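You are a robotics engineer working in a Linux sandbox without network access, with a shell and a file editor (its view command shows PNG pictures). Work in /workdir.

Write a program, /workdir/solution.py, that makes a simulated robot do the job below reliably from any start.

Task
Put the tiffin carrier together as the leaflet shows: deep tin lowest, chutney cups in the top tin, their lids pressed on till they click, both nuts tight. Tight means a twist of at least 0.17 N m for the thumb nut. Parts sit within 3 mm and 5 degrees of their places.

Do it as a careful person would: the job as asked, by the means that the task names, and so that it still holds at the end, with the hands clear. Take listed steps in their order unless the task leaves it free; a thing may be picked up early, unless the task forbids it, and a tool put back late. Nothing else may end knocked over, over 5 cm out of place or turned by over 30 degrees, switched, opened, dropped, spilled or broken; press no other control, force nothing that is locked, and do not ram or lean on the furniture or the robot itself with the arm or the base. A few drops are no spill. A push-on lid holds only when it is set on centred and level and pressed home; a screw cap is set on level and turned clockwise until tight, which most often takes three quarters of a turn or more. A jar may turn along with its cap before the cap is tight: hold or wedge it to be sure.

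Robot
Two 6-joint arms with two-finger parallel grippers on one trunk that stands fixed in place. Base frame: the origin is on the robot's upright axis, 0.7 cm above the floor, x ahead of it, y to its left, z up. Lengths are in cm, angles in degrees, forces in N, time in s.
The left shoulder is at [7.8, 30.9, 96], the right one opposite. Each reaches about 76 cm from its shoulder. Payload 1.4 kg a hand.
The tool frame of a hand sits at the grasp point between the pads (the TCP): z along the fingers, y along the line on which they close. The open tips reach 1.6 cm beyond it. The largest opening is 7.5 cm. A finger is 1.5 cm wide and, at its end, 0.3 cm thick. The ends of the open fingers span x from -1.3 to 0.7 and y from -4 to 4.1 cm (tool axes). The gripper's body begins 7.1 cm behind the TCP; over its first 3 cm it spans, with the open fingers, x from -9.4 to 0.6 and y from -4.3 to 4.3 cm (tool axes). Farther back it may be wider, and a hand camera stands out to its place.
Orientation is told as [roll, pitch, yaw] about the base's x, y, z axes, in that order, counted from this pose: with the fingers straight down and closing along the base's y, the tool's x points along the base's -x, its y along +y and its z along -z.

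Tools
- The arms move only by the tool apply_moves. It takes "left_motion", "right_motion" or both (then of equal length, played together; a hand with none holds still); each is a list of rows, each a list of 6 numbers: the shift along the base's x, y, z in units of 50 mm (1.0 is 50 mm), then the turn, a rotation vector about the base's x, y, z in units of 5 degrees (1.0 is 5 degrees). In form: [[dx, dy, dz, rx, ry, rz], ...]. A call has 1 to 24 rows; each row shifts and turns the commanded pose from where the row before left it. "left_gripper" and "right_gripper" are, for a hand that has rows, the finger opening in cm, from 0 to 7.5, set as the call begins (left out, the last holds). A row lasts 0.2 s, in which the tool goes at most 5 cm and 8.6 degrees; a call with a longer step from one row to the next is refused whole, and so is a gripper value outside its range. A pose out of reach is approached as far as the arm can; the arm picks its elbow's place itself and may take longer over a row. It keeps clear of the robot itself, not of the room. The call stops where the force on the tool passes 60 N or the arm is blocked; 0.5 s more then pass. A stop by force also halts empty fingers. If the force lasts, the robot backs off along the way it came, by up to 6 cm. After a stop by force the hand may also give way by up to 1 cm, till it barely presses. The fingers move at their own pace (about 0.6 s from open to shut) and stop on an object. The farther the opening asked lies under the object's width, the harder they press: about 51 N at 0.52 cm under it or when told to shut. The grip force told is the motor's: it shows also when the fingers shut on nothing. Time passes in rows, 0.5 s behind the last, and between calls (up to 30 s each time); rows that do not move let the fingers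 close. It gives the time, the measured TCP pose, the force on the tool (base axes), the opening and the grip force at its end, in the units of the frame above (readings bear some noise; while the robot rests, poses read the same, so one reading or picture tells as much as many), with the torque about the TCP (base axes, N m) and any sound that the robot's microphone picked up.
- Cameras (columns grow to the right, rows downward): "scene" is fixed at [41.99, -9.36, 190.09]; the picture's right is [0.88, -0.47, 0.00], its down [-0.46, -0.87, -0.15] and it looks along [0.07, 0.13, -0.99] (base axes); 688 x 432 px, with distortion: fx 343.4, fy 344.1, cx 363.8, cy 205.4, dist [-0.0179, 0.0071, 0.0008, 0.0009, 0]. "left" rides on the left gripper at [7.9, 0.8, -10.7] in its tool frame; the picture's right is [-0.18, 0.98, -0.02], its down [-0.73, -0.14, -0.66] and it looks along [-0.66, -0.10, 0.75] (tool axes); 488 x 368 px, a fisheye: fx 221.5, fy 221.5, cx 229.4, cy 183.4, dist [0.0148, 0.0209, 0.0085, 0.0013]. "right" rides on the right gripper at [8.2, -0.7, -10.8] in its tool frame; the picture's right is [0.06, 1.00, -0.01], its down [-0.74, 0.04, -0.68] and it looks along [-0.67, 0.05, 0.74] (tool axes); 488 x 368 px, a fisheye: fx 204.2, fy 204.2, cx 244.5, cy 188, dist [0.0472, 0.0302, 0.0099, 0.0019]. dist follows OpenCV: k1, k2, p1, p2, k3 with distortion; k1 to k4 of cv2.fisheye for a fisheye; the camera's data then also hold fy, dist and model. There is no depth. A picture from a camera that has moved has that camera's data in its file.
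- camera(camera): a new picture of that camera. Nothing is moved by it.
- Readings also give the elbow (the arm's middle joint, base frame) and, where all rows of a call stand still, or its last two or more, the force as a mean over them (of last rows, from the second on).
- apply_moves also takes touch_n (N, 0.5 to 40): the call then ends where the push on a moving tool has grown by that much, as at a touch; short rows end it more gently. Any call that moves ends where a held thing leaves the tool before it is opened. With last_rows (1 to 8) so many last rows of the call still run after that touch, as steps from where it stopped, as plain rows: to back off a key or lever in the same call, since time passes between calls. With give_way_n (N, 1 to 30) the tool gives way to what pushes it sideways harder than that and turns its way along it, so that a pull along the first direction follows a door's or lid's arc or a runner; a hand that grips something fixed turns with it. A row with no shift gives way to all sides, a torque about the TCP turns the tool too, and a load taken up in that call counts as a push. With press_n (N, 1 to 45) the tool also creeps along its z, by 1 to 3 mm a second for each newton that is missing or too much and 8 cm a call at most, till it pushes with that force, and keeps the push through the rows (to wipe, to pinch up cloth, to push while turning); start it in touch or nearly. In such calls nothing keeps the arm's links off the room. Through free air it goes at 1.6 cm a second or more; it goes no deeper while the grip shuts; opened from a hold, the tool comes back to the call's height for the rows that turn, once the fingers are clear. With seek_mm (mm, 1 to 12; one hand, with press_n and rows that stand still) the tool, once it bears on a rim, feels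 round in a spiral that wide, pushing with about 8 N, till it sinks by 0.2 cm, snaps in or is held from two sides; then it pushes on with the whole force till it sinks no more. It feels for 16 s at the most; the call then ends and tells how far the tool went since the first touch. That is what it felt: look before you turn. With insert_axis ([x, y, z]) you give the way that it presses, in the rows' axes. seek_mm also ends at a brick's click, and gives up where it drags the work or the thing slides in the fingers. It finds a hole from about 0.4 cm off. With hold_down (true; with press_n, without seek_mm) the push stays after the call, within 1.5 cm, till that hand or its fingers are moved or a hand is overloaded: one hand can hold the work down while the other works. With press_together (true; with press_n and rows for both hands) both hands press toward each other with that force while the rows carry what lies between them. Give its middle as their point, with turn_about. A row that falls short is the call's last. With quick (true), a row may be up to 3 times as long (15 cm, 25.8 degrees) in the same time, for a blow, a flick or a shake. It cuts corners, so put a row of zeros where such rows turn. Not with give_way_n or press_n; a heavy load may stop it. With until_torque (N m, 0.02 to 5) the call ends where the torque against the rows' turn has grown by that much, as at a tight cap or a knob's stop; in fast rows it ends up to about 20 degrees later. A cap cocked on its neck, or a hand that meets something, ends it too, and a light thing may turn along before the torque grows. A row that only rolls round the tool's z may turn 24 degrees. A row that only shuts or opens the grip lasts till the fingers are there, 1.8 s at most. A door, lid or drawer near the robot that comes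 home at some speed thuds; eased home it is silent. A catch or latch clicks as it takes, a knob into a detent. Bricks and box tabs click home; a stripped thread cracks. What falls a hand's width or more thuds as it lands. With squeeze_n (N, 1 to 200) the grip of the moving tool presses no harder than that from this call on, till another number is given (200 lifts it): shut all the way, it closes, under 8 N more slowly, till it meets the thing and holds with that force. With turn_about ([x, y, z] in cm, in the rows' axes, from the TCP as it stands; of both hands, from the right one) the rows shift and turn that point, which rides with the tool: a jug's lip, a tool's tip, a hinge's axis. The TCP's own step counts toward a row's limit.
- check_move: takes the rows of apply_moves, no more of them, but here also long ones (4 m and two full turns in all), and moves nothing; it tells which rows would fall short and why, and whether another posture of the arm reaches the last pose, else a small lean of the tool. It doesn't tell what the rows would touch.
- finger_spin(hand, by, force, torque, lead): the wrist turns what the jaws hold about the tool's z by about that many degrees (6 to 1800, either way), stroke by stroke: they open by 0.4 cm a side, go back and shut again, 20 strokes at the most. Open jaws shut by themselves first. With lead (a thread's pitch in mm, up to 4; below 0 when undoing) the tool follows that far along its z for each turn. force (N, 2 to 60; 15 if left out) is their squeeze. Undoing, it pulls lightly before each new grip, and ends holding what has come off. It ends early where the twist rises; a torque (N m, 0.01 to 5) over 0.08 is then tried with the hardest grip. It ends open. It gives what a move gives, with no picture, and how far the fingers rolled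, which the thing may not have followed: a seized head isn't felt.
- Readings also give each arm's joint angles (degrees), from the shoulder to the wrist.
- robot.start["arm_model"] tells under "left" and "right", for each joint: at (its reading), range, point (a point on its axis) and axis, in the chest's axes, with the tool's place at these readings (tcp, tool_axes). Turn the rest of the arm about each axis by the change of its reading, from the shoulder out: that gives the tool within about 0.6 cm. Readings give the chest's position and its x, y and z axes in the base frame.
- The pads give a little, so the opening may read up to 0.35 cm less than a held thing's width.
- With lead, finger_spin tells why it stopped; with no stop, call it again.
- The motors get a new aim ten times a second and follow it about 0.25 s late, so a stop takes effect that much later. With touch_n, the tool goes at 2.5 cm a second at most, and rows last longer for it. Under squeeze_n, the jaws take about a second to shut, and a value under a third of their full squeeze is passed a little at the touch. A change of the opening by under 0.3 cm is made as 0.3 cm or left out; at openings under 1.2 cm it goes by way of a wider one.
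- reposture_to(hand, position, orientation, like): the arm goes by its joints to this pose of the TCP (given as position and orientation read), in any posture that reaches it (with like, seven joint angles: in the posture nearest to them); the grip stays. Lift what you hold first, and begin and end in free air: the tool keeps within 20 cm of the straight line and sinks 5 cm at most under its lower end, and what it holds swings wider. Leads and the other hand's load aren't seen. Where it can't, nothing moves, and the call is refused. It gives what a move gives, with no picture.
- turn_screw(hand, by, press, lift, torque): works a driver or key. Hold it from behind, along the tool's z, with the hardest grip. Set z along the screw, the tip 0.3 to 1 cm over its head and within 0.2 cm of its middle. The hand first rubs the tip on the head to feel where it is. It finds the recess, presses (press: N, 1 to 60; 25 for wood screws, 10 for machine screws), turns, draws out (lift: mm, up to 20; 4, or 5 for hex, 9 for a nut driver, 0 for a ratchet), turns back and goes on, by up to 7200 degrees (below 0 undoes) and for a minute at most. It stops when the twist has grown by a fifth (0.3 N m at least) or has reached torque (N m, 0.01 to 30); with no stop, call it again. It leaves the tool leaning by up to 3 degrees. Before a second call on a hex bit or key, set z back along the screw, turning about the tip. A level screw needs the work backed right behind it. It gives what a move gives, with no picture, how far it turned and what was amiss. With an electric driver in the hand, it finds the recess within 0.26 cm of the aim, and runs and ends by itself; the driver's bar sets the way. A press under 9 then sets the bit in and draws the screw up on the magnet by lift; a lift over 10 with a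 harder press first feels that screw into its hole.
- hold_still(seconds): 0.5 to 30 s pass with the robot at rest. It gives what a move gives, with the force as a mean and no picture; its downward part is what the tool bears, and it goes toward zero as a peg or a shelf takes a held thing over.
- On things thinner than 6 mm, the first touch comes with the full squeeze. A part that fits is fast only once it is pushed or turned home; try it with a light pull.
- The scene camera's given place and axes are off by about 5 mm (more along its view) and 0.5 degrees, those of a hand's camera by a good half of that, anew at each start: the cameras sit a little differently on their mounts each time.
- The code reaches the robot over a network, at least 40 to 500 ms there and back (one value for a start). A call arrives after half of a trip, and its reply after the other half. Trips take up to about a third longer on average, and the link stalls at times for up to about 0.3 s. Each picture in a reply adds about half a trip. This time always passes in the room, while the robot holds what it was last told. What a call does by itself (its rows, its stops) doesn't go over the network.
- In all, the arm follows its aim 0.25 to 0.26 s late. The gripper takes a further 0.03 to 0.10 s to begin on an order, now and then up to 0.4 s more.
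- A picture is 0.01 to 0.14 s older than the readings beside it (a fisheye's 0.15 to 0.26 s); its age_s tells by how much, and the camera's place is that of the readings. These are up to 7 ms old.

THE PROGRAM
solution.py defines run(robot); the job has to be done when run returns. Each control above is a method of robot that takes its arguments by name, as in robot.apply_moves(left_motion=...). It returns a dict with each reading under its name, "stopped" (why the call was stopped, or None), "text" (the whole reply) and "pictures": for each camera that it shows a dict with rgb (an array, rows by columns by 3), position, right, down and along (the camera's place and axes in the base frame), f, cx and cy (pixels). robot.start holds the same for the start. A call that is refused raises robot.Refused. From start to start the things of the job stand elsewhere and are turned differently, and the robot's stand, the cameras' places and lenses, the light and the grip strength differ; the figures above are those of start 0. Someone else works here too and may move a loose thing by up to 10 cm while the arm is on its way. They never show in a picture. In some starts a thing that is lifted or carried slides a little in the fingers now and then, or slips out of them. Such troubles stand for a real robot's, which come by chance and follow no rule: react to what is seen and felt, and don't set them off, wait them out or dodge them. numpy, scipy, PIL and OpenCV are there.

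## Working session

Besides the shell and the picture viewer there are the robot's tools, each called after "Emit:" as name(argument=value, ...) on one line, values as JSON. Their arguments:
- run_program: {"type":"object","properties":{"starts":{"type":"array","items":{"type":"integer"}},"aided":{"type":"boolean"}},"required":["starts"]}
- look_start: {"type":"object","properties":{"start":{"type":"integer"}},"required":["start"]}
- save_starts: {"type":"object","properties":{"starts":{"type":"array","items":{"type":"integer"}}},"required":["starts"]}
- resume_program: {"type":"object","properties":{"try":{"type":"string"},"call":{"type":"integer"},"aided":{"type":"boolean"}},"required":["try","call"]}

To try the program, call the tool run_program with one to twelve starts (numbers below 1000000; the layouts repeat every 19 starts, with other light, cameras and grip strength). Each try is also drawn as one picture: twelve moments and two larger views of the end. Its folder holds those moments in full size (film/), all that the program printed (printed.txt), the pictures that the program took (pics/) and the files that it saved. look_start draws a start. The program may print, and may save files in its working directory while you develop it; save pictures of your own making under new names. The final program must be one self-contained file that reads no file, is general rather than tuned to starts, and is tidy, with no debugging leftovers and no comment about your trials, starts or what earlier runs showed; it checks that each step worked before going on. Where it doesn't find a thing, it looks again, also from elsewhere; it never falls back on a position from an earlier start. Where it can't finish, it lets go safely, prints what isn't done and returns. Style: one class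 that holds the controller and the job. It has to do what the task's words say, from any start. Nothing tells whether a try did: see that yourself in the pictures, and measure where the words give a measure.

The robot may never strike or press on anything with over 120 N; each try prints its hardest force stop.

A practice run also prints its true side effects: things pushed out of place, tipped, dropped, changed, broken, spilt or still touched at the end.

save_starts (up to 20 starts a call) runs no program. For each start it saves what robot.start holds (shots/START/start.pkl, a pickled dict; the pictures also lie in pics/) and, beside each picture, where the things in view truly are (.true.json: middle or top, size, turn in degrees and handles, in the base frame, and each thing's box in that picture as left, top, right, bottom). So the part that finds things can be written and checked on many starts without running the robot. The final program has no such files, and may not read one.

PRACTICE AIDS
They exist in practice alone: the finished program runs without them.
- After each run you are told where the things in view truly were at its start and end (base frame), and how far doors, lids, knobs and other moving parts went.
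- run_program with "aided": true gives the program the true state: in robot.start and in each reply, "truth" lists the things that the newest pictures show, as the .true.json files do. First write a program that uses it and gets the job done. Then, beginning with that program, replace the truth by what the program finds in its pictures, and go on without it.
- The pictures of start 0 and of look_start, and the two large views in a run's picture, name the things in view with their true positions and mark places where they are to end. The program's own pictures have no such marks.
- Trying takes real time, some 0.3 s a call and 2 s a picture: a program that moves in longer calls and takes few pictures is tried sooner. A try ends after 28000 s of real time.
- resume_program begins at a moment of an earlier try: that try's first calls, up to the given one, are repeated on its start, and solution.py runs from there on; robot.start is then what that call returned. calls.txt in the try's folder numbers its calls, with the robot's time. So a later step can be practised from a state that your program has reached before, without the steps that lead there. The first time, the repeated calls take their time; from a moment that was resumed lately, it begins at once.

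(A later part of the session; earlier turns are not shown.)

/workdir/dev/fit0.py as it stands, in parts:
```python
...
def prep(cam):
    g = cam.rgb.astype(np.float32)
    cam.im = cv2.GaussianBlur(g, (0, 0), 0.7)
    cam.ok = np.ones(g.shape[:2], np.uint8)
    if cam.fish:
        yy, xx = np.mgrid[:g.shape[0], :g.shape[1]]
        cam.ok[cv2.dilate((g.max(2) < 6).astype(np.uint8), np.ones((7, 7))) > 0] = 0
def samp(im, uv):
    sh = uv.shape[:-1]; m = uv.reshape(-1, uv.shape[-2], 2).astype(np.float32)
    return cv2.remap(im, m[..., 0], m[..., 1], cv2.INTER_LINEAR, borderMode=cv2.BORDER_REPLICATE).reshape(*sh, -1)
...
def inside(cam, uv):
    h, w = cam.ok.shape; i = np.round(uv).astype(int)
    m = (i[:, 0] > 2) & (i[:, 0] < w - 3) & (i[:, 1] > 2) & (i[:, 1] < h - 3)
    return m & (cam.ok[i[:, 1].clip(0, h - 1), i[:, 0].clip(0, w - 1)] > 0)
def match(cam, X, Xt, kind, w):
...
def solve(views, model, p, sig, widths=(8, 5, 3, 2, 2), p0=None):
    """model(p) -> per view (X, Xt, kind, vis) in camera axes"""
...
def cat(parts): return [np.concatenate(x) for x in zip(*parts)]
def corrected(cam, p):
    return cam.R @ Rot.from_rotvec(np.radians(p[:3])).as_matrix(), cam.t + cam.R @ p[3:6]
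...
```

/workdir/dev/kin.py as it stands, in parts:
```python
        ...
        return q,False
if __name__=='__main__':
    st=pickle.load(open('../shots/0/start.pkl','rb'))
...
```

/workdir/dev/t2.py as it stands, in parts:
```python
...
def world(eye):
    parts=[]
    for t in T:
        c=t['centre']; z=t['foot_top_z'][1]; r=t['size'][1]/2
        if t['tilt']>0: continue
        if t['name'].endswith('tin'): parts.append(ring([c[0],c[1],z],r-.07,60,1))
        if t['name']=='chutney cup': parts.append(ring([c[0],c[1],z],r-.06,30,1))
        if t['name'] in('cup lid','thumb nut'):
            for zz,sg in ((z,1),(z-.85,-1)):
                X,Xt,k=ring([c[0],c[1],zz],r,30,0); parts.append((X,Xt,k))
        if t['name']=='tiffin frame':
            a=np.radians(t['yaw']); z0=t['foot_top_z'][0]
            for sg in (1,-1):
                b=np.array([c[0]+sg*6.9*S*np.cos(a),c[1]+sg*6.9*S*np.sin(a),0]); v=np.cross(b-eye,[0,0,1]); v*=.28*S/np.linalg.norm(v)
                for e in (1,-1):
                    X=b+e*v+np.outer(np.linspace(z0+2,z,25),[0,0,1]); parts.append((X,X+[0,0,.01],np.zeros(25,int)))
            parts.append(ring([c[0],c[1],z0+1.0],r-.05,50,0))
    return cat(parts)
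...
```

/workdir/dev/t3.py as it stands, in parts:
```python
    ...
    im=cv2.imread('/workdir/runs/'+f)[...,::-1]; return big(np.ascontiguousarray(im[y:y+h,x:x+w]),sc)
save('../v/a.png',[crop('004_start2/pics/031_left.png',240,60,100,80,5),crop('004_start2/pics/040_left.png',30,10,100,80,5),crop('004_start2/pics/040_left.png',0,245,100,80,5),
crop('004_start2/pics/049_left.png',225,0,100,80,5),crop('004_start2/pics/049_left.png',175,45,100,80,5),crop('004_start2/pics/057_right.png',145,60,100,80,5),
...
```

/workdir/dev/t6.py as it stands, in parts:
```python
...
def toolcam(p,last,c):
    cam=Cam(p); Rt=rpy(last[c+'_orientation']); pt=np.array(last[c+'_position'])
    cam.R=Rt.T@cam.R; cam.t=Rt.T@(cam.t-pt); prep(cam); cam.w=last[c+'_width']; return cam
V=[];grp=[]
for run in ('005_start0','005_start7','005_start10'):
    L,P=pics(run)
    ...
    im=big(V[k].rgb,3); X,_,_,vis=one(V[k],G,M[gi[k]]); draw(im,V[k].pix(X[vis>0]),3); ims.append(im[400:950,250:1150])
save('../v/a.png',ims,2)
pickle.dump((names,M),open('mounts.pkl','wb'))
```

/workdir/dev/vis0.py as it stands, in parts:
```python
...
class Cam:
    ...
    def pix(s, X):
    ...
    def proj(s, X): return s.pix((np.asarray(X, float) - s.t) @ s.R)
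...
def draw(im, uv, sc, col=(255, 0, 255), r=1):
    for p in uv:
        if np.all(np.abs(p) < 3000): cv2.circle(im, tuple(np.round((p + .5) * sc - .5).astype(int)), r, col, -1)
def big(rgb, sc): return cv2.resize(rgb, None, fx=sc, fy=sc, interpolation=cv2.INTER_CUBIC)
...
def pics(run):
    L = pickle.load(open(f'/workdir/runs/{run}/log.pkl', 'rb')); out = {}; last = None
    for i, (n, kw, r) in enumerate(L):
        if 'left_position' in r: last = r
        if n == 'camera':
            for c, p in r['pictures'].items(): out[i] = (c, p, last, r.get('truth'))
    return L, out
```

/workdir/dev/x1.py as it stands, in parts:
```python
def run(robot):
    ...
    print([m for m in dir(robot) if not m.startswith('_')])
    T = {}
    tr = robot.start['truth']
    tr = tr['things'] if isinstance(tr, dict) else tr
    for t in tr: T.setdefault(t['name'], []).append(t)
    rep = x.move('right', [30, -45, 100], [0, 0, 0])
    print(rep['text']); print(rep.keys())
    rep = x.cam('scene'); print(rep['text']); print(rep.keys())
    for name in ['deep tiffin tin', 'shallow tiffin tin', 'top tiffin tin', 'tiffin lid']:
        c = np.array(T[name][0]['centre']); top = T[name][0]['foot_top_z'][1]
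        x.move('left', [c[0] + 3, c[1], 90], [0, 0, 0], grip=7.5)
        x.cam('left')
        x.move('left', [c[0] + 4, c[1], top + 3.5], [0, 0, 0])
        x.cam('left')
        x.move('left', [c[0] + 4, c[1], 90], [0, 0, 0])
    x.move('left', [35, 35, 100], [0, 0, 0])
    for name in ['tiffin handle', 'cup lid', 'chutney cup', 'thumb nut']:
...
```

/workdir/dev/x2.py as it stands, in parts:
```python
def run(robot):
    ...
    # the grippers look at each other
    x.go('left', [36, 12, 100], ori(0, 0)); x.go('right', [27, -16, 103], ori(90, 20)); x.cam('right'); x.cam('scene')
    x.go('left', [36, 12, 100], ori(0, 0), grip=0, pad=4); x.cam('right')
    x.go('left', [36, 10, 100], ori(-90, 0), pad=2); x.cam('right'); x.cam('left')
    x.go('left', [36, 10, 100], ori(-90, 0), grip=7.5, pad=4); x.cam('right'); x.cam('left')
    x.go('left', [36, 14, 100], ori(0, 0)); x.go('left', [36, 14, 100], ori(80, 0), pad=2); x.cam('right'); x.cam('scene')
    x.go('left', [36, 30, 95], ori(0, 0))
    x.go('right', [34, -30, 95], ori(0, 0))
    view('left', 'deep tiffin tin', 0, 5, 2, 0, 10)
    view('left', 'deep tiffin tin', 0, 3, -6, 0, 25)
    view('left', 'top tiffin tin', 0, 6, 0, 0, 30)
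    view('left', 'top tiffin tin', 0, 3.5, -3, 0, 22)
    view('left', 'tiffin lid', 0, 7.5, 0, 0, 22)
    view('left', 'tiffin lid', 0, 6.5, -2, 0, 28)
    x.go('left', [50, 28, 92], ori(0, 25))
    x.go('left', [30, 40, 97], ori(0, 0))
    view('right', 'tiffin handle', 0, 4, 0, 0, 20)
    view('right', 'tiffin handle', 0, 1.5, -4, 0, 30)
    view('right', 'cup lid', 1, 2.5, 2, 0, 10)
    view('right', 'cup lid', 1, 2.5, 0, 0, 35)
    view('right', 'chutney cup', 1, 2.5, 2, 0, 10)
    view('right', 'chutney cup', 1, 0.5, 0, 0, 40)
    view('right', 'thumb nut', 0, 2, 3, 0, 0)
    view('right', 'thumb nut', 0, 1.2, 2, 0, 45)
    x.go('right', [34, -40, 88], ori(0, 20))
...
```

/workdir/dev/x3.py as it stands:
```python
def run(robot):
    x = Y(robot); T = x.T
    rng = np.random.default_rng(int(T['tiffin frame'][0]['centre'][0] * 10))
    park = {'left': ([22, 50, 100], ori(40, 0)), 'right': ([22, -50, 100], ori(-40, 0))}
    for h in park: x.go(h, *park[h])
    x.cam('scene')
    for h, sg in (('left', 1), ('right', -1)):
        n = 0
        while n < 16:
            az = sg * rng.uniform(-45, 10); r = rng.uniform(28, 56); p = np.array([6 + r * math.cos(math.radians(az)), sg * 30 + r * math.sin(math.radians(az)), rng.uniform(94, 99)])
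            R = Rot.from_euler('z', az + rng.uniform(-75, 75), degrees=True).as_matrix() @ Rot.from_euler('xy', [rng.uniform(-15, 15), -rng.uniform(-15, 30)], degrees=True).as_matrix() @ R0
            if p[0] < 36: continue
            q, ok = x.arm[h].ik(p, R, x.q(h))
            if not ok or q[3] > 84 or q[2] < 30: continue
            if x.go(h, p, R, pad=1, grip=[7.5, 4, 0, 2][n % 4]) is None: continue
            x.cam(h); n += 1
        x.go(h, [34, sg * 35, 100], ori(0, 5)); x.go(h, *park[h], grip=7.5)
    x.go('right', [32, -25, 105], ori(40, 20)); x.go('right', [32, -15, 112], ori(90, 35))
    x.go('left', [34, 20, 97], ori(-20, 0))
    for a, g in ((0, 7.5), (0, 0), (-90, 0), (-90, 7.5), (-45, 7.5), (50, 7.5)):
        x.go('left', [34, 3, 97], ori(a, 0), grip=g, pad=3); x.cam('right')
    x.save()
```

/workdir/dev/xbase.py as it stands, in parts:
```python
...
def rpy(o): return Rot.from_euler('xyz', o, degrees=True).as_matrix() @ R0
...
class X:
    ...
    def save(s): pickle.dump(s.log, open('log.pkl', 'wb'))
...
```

View /workdir/v/a.png

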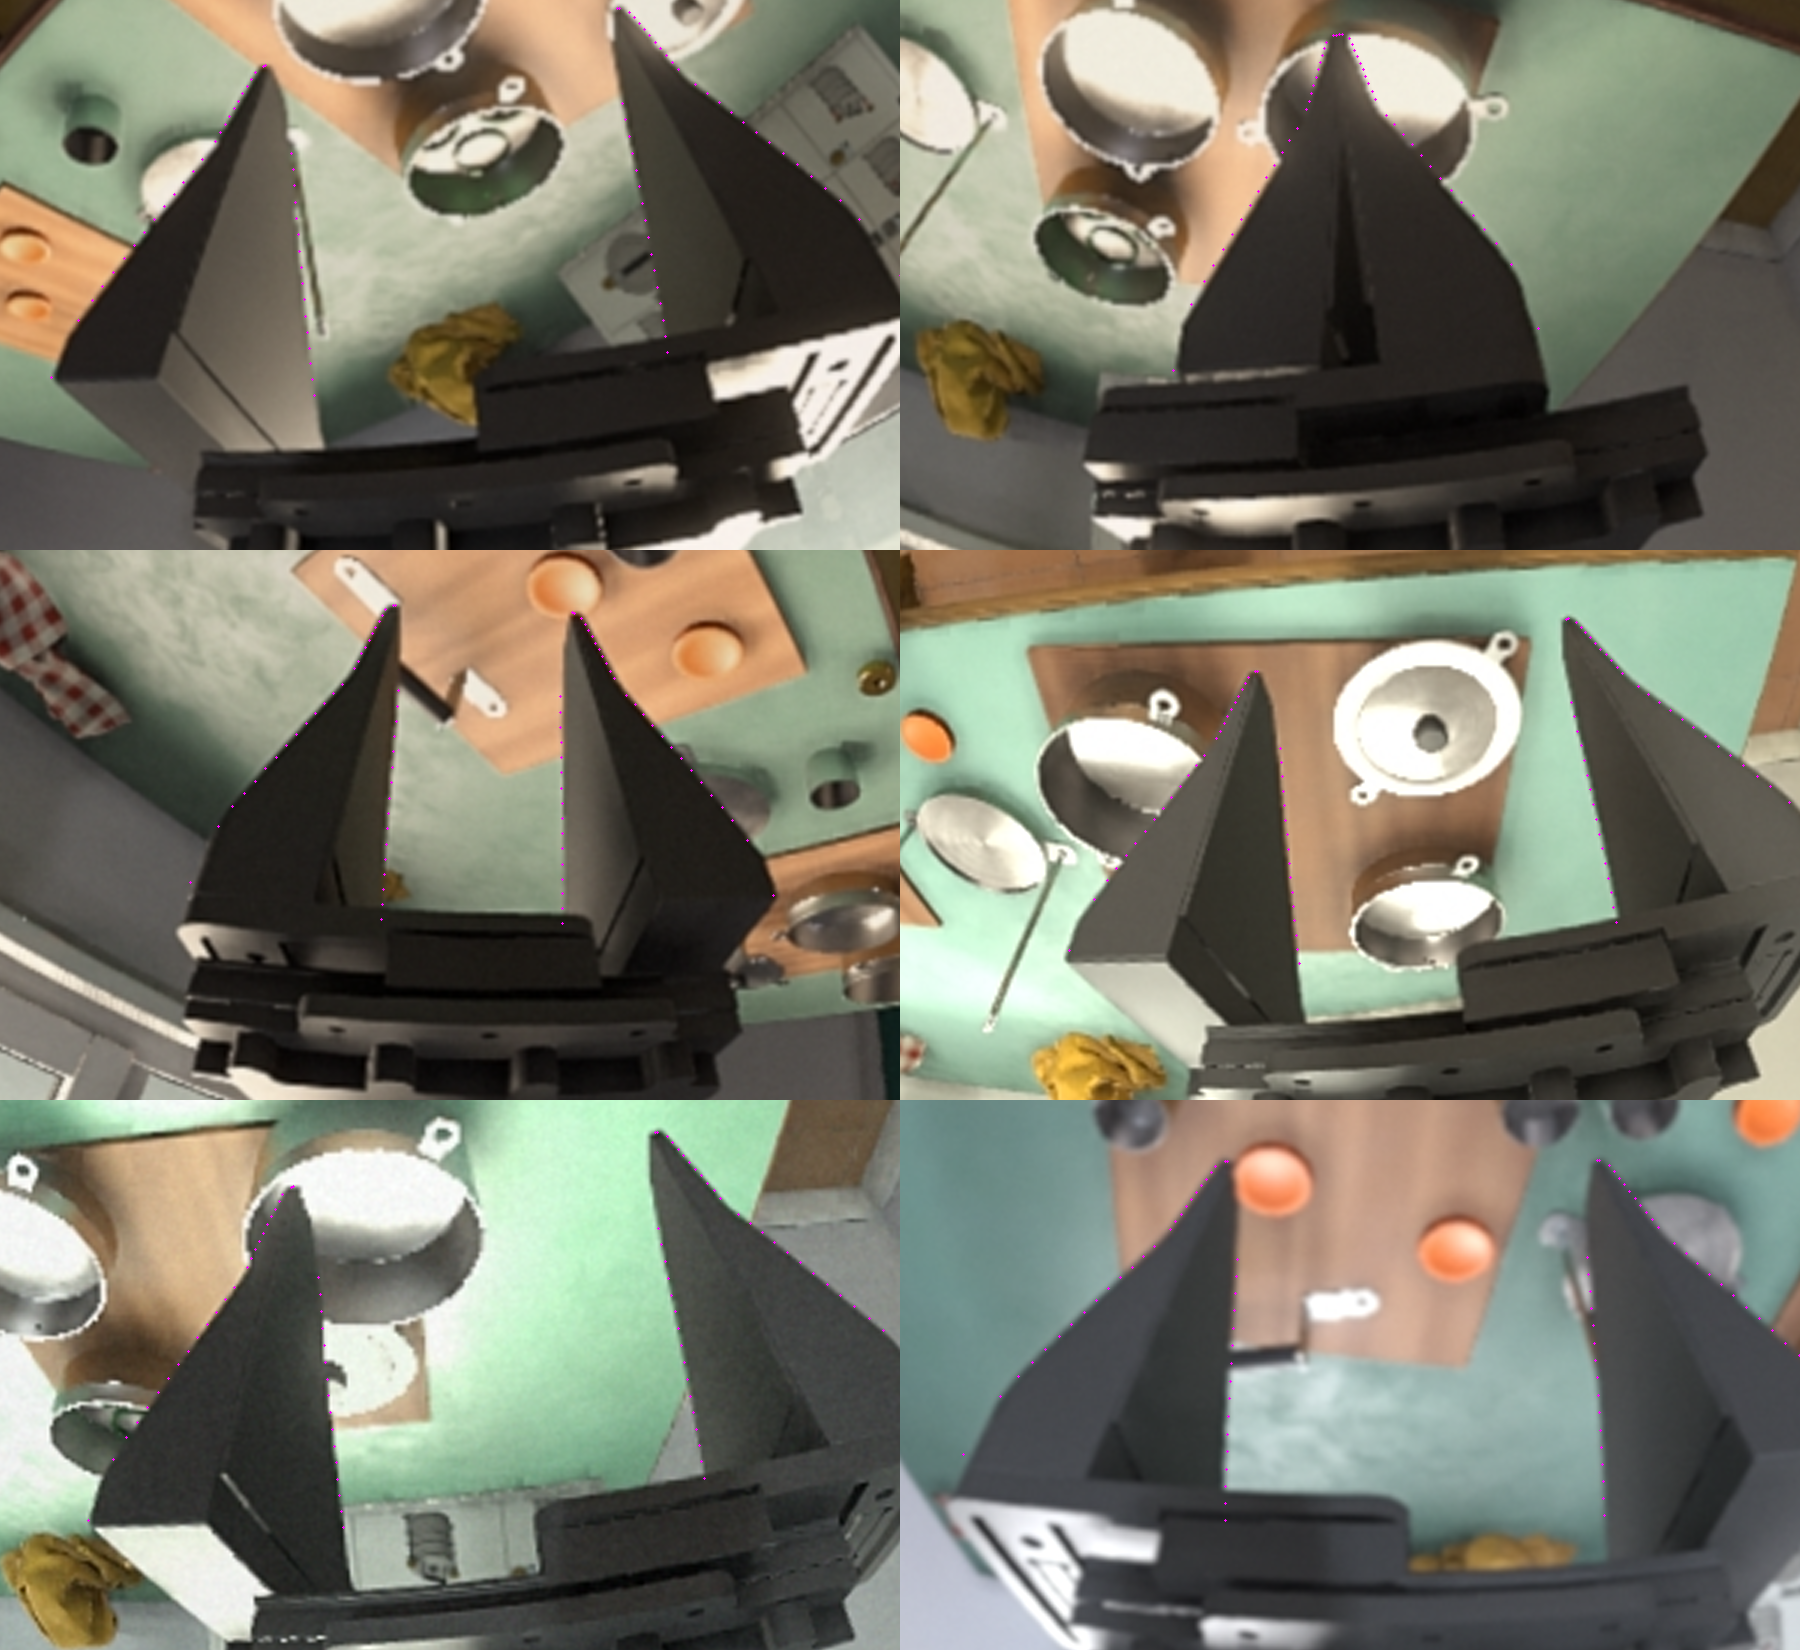

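```bash
cd /workdir/dev; cat > geo.py <<'EOF'
from fit0 import *
G0=dict(Ro=5.825,Ri=5.68,band=1.0,Rb=5.62,Rf=5.5,zf=.15,L=6.87,ro=.9,rh=.43,lugz=.85,
 Hd=5.6,Hs=3.85,Ht=5.0,
 Fr=5.8,Fz=1.2,rod=.28,tab=1.2,tabz=.25,tabx=8.0,FH=16.0,
 Lr=5.79,Lz=.8,Li=4.3,Liz=.8,Llz=.7,Lk=.8,LH=2.48,
 hz=.2,hr=1.0,hh=.43,hw=.9,hu=3.5,bar=.7,barz=4.23,
 cR=1.925,cI=1.82,cH=3.1,lR=2.17,lH=.87,nR=1.25,nH=1.35,nZ=.55,nh=.32,
 seat=2.85,seatr=2.05,seatR=2.25,seatz=.55,seata=90.)
def arc(c,r,n,pol=0,a0=0,a1=360):
    a=np.radians(a0+(a1-a0)*(np.arange(n)+.5)/n); u=np.c_[np.cos(a),np.sin(a),0*a]
    return np.array(c,float)+r*u,np.c_[-u[:,1],u[:,0],0*a],np.full(n,pol)
def line(a,b,n,pol=0):
    a=np.array(a,float);b=np.array(b,float)
    return a+((np.arange(n)+.5)/n)[:,None]*(b-a),np.tile((b-a)/np.linalg.norm(b-a),(n,1)),np.full(n,pol)
def sides(a,b,r,n,eye):
    a=np.array(a,float);b=np.array(b,float);u=(b-a)/np.linalg.norm(b-a); v=eye-a; v=v-u*(v@u); d=np.linalg.norm(v); v/=d; w=np.cross(u,v); c=min(r/d,.9)
    return [line(a+r*(c*v+k*np.sqrt(1-c*c)*w),b+r*(c*v+k*np.sqrt(1-c*c)*w),n) for k in (1,-1)]
def eyes(g,z,ro,rh):
    return [x for k in (0,1) for x in (arc([g['L']*(1-2*k),0,z],ro,14,0,180*k-115,180*k+115),arc([g['L']*(1-2*k),0,z],rh,10))]
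def shape(name,g,eye):
    az=np.degrees(np.arctan2(eye[1],eye[0]))
    if name.endswith('tin'):
        H=g['H'+name[0]]
        E=[arc([0,0,H],g['Ro'],70,1),arc([0,0,H],g['Ri'],70,-1),arc([0,0,H-g['band']],g['Ro'],16,0,az-55,az+55),arc([0,0,0],g['Rb'],14,0,az-55,az+55),arc([0,0,g['zf']],g['Rf'],40)]+eyes(g,H-g['lugz'],g['ro'],g['rh'])
        if name[0]=='t':
            for k in range(3):
                a=np.radians(g['seata']+120*k)
                E+=[arc([g['seat']*np.cos(a),g['seat']*np.sin(a),g['seatz']],r,16,pol) for r,pol in ((g['seatr'],1),(g['seatR'],-1))]
        return E,[(0,0,5.62,0,H-.03,.1),(0,0,5.75,H-1,H-.03,.1)]
    if name=='tiffin frame':
        E=[arc([0,0,g['Fz']],g['Fr'],60),arc([0,0,0],g['Fr'],16,0,az-50,az+50)]
        for k in (1,-1):
            E+=sides([k*g['L'],0,1.2],[k*g['L'],0,g['FH']-.1],g['rod'],26,eye)+[line([k*g['tabx'],-.6,g['tabz']],[k*g['tabx'],.6,g['tabz']],3)]
            E+=[line([k*6,j*g['tab'],g['tabz']],[k*7.5,j*g['tab'],g['tabz']],4) for j in (1,-1)]
            b=np.degrees(np.arctan2(eye[1],eye[0]-k*g['L']))+180
            E+=[arc([k*g['L'],0,g['FH']],g['rod']*.8,3,0,b-40,b+40)]
        return E,[(0,0,5.7,0,1.0,1.0)]
    if name=='tiffin lid':
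        return [arc([0,0,g['Lz']],g['Lr'],60),arc([0,0,g['Liz']],g['Li'],40),arc([0,0,g['LH']],g['Lk'],12)]+sides([0,0,1.5],[0,0,2.3],g['Lk'],3,eye)+eyes(g,g['Llz'],g['ro'],g['rh']),[(0,0,5.6,0,.5,.5),(0,0,.75,1,2.4,2.4)]
    if name=='tiffin handle':
        E=eyes(g,g['hz'],g['hr'],g['hh'])+sides([-3.2,0,g['barz']],[3.2,0,g['barz']],g['bar'],12,eye)
        for k in (1,-1):
            for j in (1,-1): E+=[line([k*3.7,j*g['hw'],g['hz']],[k*6.2,j*g['hw'],g['hz']],6),line([k*g['hu'],j*g['hw'],.5],[k*g['hu'],j*g['hw'],3.5],5)]
        return E,[]
    if name=='chutney cup':
        return [arc([0,0,g['cH']],g['cR'],30,1),arc([0,0,g['cH']],g['cI'],30,-1),arc([0,0,0],g['cR'],8,0,az-60,az+60)]+sides([0,0,.2],[0,0,2.9],g['cR'],5,eye),[(0,0,1.85,0,3.05,.1)]
    if name=='cup lid':
        return [arc([0,0,g['lH']],g['lR'],36),arc([0,0,0],g['lR'],14,0,az-70,az+70)],[(0,0,2.1,0,.8,.8)]
    if name=='thumb nut':
        return [arc([0,0,g['nH']],g['nR'],24),arc([0,0,g['nZ']],g['nR'],10,0,az-70,az+70),arc([0,0,g['nH']],g['nh'],8)],[(0,0,1.2,.6,1.3,1.3)]
def hidden(X,eye,solids):
    out=np.zeros(len(X),bool); D=eye-X; eps=.2/np.linalg.norm(D,axis=1)
    for cx,cy,r,z0,z1,zc in solids:
        P=X[:,:2]-[cx,cy]; d=D[:,:2]; a=(d*d).sum(1)+1e-9; b=(P*d).sum(1); q=b*b-a*((P*P).sum(1)-r*r); sq=np.sqrt(q.clip(0))
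        for t in ((-b-sq)/a,(-b+sq)/a):
            z=X[:,2]+t*D[:,2]; out|=(q>0)&(t>eps)&(t<1)&(z>z0)&(z<z1)
        t=(zc-X[:,2])/(D[:,2]+1e-9); out|=(t>eps)&(t<1)&(((P+t[:,None]*d)**2).sum(1)<r*r)
    return out
def handmask(cam,Rt,pt,w):
    m=np.zeros(cam.ok.shape,np.uint8)
    def hull(V):
        V=np.array(V,float); V=(V[:,None,None]+(V[None,:,None]-V[:,None,None])*np.linspace(0,1,5)[:,None]).reshape(-1,3)
        cv2.fillConvexPoly(m,cv2.convexHull(cam.proj(V@Rt.T+pt).round().astype(np.int32)),1)
    lev=[(1.3,.2,-.7),(-1.4,.66,-2.9),(-5.1,2.25,-5.9),(-6.6,2.4,-7)]
    for sg in (1,-1):
        for A,B in zip(lev,lev[1:]): hull([[x,sg*(w/2+y),z] for z,t,xf in (A,B) for x in (.7,xf) for y in (0,t)])
    hull([[.7,y,z] for y in (-4.3,max(4.3,w/2+2.4)) for z in (-6.3,-12)])
    return cv2.dilate(m,np.ones((7,7)))
def response(cam, uv, nrm, w, pol):
    d = np.arange(-w - 1, w + 1.01, .5); tan = nrm[:, ::-1] * [1, -1]
    pr = sum(samp(cam.im, uv[:, None] + d[None, :, None] * nrm[:, None] + o * tan[:, None]) for o in (-1, 0, 1)) / 3
    g=pr[:,3:-1]-pr[:,1:-3]; step=np.linalg.norm(g,axis=-1)/1.7
    return d[2:-2], step*(g.sum(-1)*pol[:,None]>=0)
import fit0; fit0.response=response
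EOF
cat > t7.py <<'EOF'
from geo import *
import os
g=dict(G0)
if os.path.exists('G.pkl'): g.update(pickle.load(open('G.pkl','rb')))
names,M=pickle.load(open('mounts.pkl','rb'))
def things(T):
    S=np.mean([T[0]['size'][0]/16,T[0]['size'][2]/16,T[1]['size'][0]/15.55,T[0]['size'][1]/11.65]); out=[]
    for t in T:
        if 'board' in t['name'] or t['tilt']>0: continue
        H={'tiffin frame':16,'deep tiffin tin':5.6,'shallow tiffin tin':3.85,'top tiffin tin':5,'tiffin lid':2.48,'tiffin handle':4.93,'chutney cup':3.1,'cup lid':.87,'thumb nut':1.35}[t['name']]
        z=(t['foot_top_z'][0]+t['foot_top_z'][1]+t['centre'][2])/3-H*S/2
        out.append((t['name'],Rot.from_euler('z',t['yaw'],degrees=True).as_matrix(),np.array([*t['centre'][:2],z])))
    return S,out
def world(S,TH,g,eye,occl=True):
    P=[];sol=[];lab=[]
    for j,(n,R,t) in enumerate(TH):
        e=(eye-t)@R/S; E,so=shape(n,g,e); X,Tn,pol=cat(E); P.append((S*X@R.T+t,Tn@R.T,pol)); sol.append(so); lab+=[(j,k) for k,x in enumerate(E) for _ in x[0]]
    X,Tn,pol=cat(P); vis=np.ones(len(X),bool)
    if occl:
        for (n,R,t),so in zip(TH,sol): vis&=~hidden((X-t)@R/S,(eye-t)@R/S,so)
    return X,Tn,pol,vis,np.array(lab)
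def load(run):
    L,P=pics(run); S,TH=things(L[0][2]['truth']); out=[]
    for i,(c,p,last,_) in P.items():
        if c=='scene': continue
        cam=Cam(p); prep(cam); cam.S,cam.TH,cam.last,cam.hand,cam.run,cam.i=S,TH,last,c,run,i
        Rt=rpy(last[c+'_orientation']); pt=np.array(last[c+'_position'])
        if run+c in names: cam.R,cam.t=corrected(cam,M[names.index(run+c)])
        cam.ok[handmask(cam,Rt,pt,last[c+'_width'])>0]=0; out.append(cam)
    return out
def camfit(cam,g,q0=None):
    X,Tn,pol,vis,lab=world(cam.S,cam.TH,g,cam.t)
    def model(p):
        R,t=corrected(cam,p); return [((X-t)@R,(X+.01*Tn-t)@R,pol,vis*1.)]
    if q0 is None:
        gx=cv2.Sobel(cam.im,cv2.CV_32F,1,0)/8; gy=cv2.Sobel(cam.im,cv2.CV_32F,0,1)/8
        O=np.stack([cv2.dilate(np.linalg.norm(gx*np.cos(a)+gy*np.sin(a),axis=2).clip(0,25)*cam.ok,np.ones((3,3))) for a in np.arange(8)*np.pi/8]); O-=O.mean(0)*.7
        A,At,_,_=model(np.zeros(6))[0]; uv=cam.pix(A); t=cam.pix(At)-uv; o=np.round(np.arctan2(-t[:,0],t[:,1])/(np.pi/8)).astype(int)%8
        k=np.flatnonzero(vis&inside(cam,uv))[::2]
        J=np.stack([(cam.pix(model(.01*np.eye(6)[j])[0][0][k])-uv[k])/.01 for j in range(6)],-1)
        rng=np.random.default_rng(0); Hy=np.zeros((1,6)); sg=np.array([3,3,2,.4,.4,.4])
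        for it,f in enumerate((1,.25,.1)):
            Hy=Hy[rng.integers(len(Hy),size=6000)]+rng.normal(size=(6000,6))*sg*f
            u=(uv[k]+np.einsum('nij,hj->hni',J,Hy)).round().astype(int); sc=O[o[k],u[...,1].clip(0,367),u[...,0].clip(0,487)].sum(1)
            Hy=Hy[np.argsort(-sc)[:20]]
        q0=Hy[0]
    q,e,W,C=solve([cam],model,q0,[3,3,3,.7,.7,.7],(5,3,2,2),p0=np.zeros(6))
    R,t=corrected(cam,q); X,Tn,pol,vis,lab=world(cam.S,cam.TH,g,t)
    q,e,W,C=solve([cam],model,q,[3,3,3,.7,.7,.7],(2,2),p0=np.zeros(6))
    cam.q=q; cam.C=C; cam.good=(W*(np.abs(e)<1)).sum(); cam.frac=cam.good/max(1,(vis&inside(cam,cam.pix(model(q)[0][0]))).sum())
    return model(q)[0][0][vis]
if __name__=='__main__':
    V=[c for r in ('004_start2','005_start0','005_start7','005_start10') for c in load(r)]
    for cam in V: camfit(cam,g)
    print([(int(c.good),round(c.frac,2)) for c in V])
    pickle.dump([c.q for c in V],open('q.pkl','wb'))
    keys=[k for k in g if k not in ('Hd','Hs','Ht','FH','cH','lH','nH','LH')]
    for it in range(4):
        H=np.zeros((len(keys),)*2); b=np.zeros(len(keys))
        for cam in V:
            if cam.frac<.45 or cam.good<80: continue
            R,t=corrected(cam,cam.q); X,Tn,pol,vis,lab=world(cam.S,cam.TH,g,t)
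            q,n,wt=match(cam,(X-t)@R,(X+.01*Tn-t)@R,pol,3 if it<2 else 2); wt=wt*vis*np.clip(18/np.linalg.norm(X-t,axis=1),0,1)**2
            def res(X,q6): R,t=corrected(cam,q6); return ((cam.pix((X-t)@R)-q)*n).sum(1)
            r=res(X,cam.q); wt=wt/(1+(r/(1.5 if it<2 else .8))**2)**2
            Jc=np.stack([(res(X,cam.q+1e-3*np.eye(6)[j])-r)/1e-3 for j in range(6)],1)
            Jo=np.stack([(res(X+1e-3*np.eye(3)[j],cam.q)-r)/1e-3 for j in range(3)],1)
            Jc=np.concatenate([Jc]+[Jo*(lab[:,:1]==j)*.04 for j in range(len(cam.TH))],1)
            Jg=np.stack([(res(world(cam.S,cam.TH,{**g,k:g[k]+1e-3},t,False)[0],cam.q)-r)/1e-3 for k in keys],1)
            A=(Jc*wt[:,None]).T; Hi=np.linalg.inv(A@Jc+np.diag([.1]*6+[1]*(Jc.shape[1]-6))); B=A@Jg
            H+=(Jg*wt[:,None]).T@Jg-B.T@Hi@B; b+=Jg.T@(wt*r)-B.T@Hi@(A@r)
        d=-np.linalg.solve(H+np.diag([.01 if k=='seata' else 10 for k in keys]),b)
        for k,x in zip(keys,d): g[k]+=1.4*x
        for cam in V: camfit(cam,g,cam.q)
        print({k:round(float(g[k]),2) for k in keys},np.mean([c.frac for c in V]))
    pickle.dump(g,open('G.pkl','wb')); pickle.dump([c.q for c in V],open('q.pkl','wb'))
    ims=[]
    for cam in [c for c in V if c.run=='004_start2' and c.i in (26,34,42,52,68,82)]:
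        im=big(cam.rgb,2); draw(im,cam.pix(camfit(cam,g,cam.q)),2,r=1); ims.append(im[:520,100:900])
    save('../v/a.png',ims,2)
EOF
time python3 t7.py
```

```text
[(564, np.float64(0.5)), (577, np.float64(0.51)), (588, np.float64(0.52)), (580, np.float64(0.6)), (586, np.float64(0.52)), (570, np.float64(0.58)), (581, np.float64(0.51)), (332, np.float64(0.52)), (346, np.float64(0.58)), (228, np.float64(0.51)), (328, np.float64(0.52)), (206, np.float64(0.56)), (222, np.float64(0.58)), (165, np.float64(0.58)), (201, np.float64(0.56)), (228, np.float64(0.52)), (286, np.float64(0.52)), (407, np.float64(0.49)), (504, np.float64(0.49)), (192, np.float64(0.67)), (128, np.float64(0.71)), (760, np.float64(0.54)), (634, np.float64(0.54)), (650, np.float64(0.54)), (729, np.float64(0.54)), (498, np.float64(0.5)), (718, np.float64(0.58)), (513, np.float64(0.57)), (521, np.float64(0.59)), (796, np.float64(0.58)), (902, np.float64(0.56)), (494, np.float64(0.5)), (471, np.float64(0.57)), (849, np.float64(0.59)), (477, np.float64(0.52)), (879, np.float64(0.57)), (864, np.float64(0.55)), (671, np.float64(0.55)), (621, np.float64(0.6)), (463, np.float64(0.7)), (839, np.float64(0.58)), (521, np.float64(0.55)), (869, np.float64(0.57)), (741, np.float64(0.55)), (512, np.float64(0.61)), (473, np.float64(0.59)), (909, np.float64(0.58)), (624, np.float64(0.58)), (579, np.float64(0.56)), (487, np.float64(0.56)), (802, np.float64(0.57)), (620, np.float64(0.53)), (560, np.float64(0.54)), (632, np.float64(0.57)), (253, np.float64(0.72)), (838, np.float64(0.57)), (773, np.float64(0.6)), (788, np.float64(0.61)), (777, np.float64(0.6)), (783, np.float64(0.61)), (774, np.float64(0.6)), (794, np.float64(0.62)), (1020, np.float64(0.64)), (1057, np.float64(0.63)), (665, np.float64(0.62)), (814, np.float64(0.68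)), (782, np.float64(0.7)), (817, np.float64(0.68)), (585, np.float64(0.62)), (690, np.float64(0.63)), (964, np.float64(0.65)), (418, np.float64(0.51)), (410, np.float64(0.54)), (377, np.float64(0.6)), (594, np.float64(0.59)), (833, np.float64(0.6)), (987, np.float64(0.67)), (677, np.float64(0.64)), (660, np.float64(0.56)), (499, np.float64(0.75)), (651, np.float64(0.68)), (699, np.float64(0.68)), (679, np.float64(0.67)), (1029, np.float64(0.65)), (571, np.float64(0.71)), (710, np.float64(0.64)), (619, np.float64(0.59)), (589, np.float64(0.66)), (580, np.float64(0.59)), (978, np.float64(0.61)), (823, np.float64(0.67)), (652, np.float64(0.62)), (661, np.float64(0.56)), (657, np.float64(0.57)), (938, np.float64(0.65)), (935, np.float64(0.65)), (925, np.float64(0.64)), (934, np.float64(0.65)), (916, np.float64(0.64)), (929, np.float64(0.65)), (533, np.float64(0.56)), (760, np.float64(0.63)), (751, np.float64(0.61)), (606, np.float64(0.67)), (983, np.float64(0.64)), (976, np.float64(0.66)), (644, np.float64(0.63)), (509, np.float64(0.64)), (938, np.float64(0.62)), (510, np.float64(0.6)), (768, np.float64(0.7)), (923, np.float64(0.62)), (745, np.float64(0.63)), (847, np.float64(0.63)), (344, np.float64(0.58)), (551, np.float64(0.61)), (238, np.float64(0.73)), (904, np.float64(0.6)), (313, np.float64(0.63)), (722, np.float64(0.55)), (690, np.float64(0.52)), (633, np.float64(0.54)), (378, np.float64(0.79)), (538, np.float64(0.7)), (325, np.float64(0.67)), (457, np.float64(0.62)), (330, np.float64(0.62)), (454, np.float64(0.57)), (533, np.float64(0.5)), (264, np.float64(0.73)), (420, np.float64(0.62)), (420, np.float64(0.72)), (779, np.float64(0.59)), (800, np.float64(0.61)), (775, np.float64(0.59)), (795, np.float64(0.61)), (763, np.float64(0.58)), (818, np.float64(0.62))]
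{'Ro': 5.9, 'Ri': 5.61, 'band': 1.01, 'Rb': 5.57, 'Rf': 5.62, 'zf': 0.19, 'L': 6.94, 'ro': 0.81, 'rh': 0.36, 'lugz': 0.85, 'Fr': 5.76, 'Fz': 1.28, 'rod': 0.27, 'tab': 1.15, 'tabz': 0.29, 'tabx': 8.0, 'Lr': 5.85, 'Lz': 0.78, 'Li': 4.33, 'Liz': 0.73, 'Llz': 0.77, 'Lk': 0.89, 'hz': 0.29, 'hr': 0.98, 'hh': 0.35, 'hw': 1.0, 'hu': 3.48, 'bar': 0.69, 'barz': 4.19, 'cR': 1.94, 'cI': 1.79, 'lR': 2.11, 'nR': 1.21, 'nZ': 0.5, 'nh': 0.3, 'seat': 2.87, 'seatr': 2.07, 'seatR': 2.22, 'seatz': 0.48, 'seata': 89.73} 0.6338571318322497
{'Ro': 5.91, 'Ri': 5.61, 'band': 1.16, 'Rb': 5.53, 'Rf': 5.69, 'zf': 0.28, 'L': 6.95, 'ro': 0.81, 'rh': 0.34, 'lugz': 0.83, 'Fr': 5.76, 'Fz': 1.26, 'rod': 0.27, 'tab': 1.14, 'tabz': 0.29, 'tabx': 8.01, 'Lr': 5.84, 'Lz': 0.78, 'Li': 4.33, 'Liz': 0.73, 'Llz': 0.78, 'Lk': 0.93, 'hz': 0.31, 'hr': 0.98, 'hh': 0.34, 'hw': 1.01, 'hu': 3.47, 'bar': 0.67, 'barz': 4.18, 'cR': 1.94, 'cI': 1.78, 'lR': 2.11, 'nR': 1.21, 'nZ': 0.51, 'nh': 0.29, 'seat': 2.92, 'seatr': 2.09, 'seatR': 2.21, 'seatz': 0.41, 'seata': 89.72} 0.6398414089191953
{'Ro': 5.91, 'Ri': 5.6, 'band': 1.22, 'Rb': 5.48, 'Rf': 5.74, 'zf': 0.34, 'L': 6.95, 'ro': 0.81, 'rh': 0.34, 'lugz': 0.82, 'Fr': 5.77, 'Fz': 1.27, 'rod': 0.27, 'tab': 1.14, 'tabz': 0.3, 'tabx': 8.0, 'Lr': 5.84, 'Lz': 0.78, 'Li': 4.33, 'Liz': 0.72, 'Llz': 0.77, 'Lk': 0.94, 'hz': 0.32, 'hr': 0.98, 'hh': 0.34, 'hw': 1.01, 'hu': 3.46, 'bar': 0.67, 'barz': 4.19, 'cR': 1.95, 'cI': 1.78, 'lR': 2.12, 'nR': 1.21, 'nZ': 0.49, 'nh': 0.29, 'seat': 2.93, 'seatr': 2.08, 'seatR': 2.2, 'seatz': 0.39, 'seata': 89.57} 0.6450626201332225
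{'Ro': 5.91, 'Ri': 5.6, 'band': 1.29, 'Rb': 5.47, 'Rf': 5.76, 'zf': 0.38, 'L': 6.95, 'ro': 0.81, 'rh': 0.34, 'lugz': 0.82, 'Fr': 5.77, 'Fz': 1.27, 'rod': 0.28, 'tab': 1.14, 'tabz': 0.3, 'tabx': 8.0, 'Lr': 5.84, 'Lz': 0.78, 'Li': 4.33, 'Liz': 0.72, 'Llz': 0.77, 'Lk': 0.95, 'hz': 0.32, 'hr': 0.98, 'hh': 0.34, 'hw': 1.01, 'hu': 3.44, 'bar': 0.67, 'barz': 4.19, 'cR': 1.95, 'cI': 1.78, 'lR': 2.12, 'nR': 1.21, 'nZ': 0.49, 'nh': 0.29, 'seat': 2.93, 'seatr': 2.07, 'seatR': 2.19, 'seatz': 0.37, 'seata': 89.53} 0.6484387861685579
real	2m48.355s
user	3m37.275s
sys	0m7.401s
```

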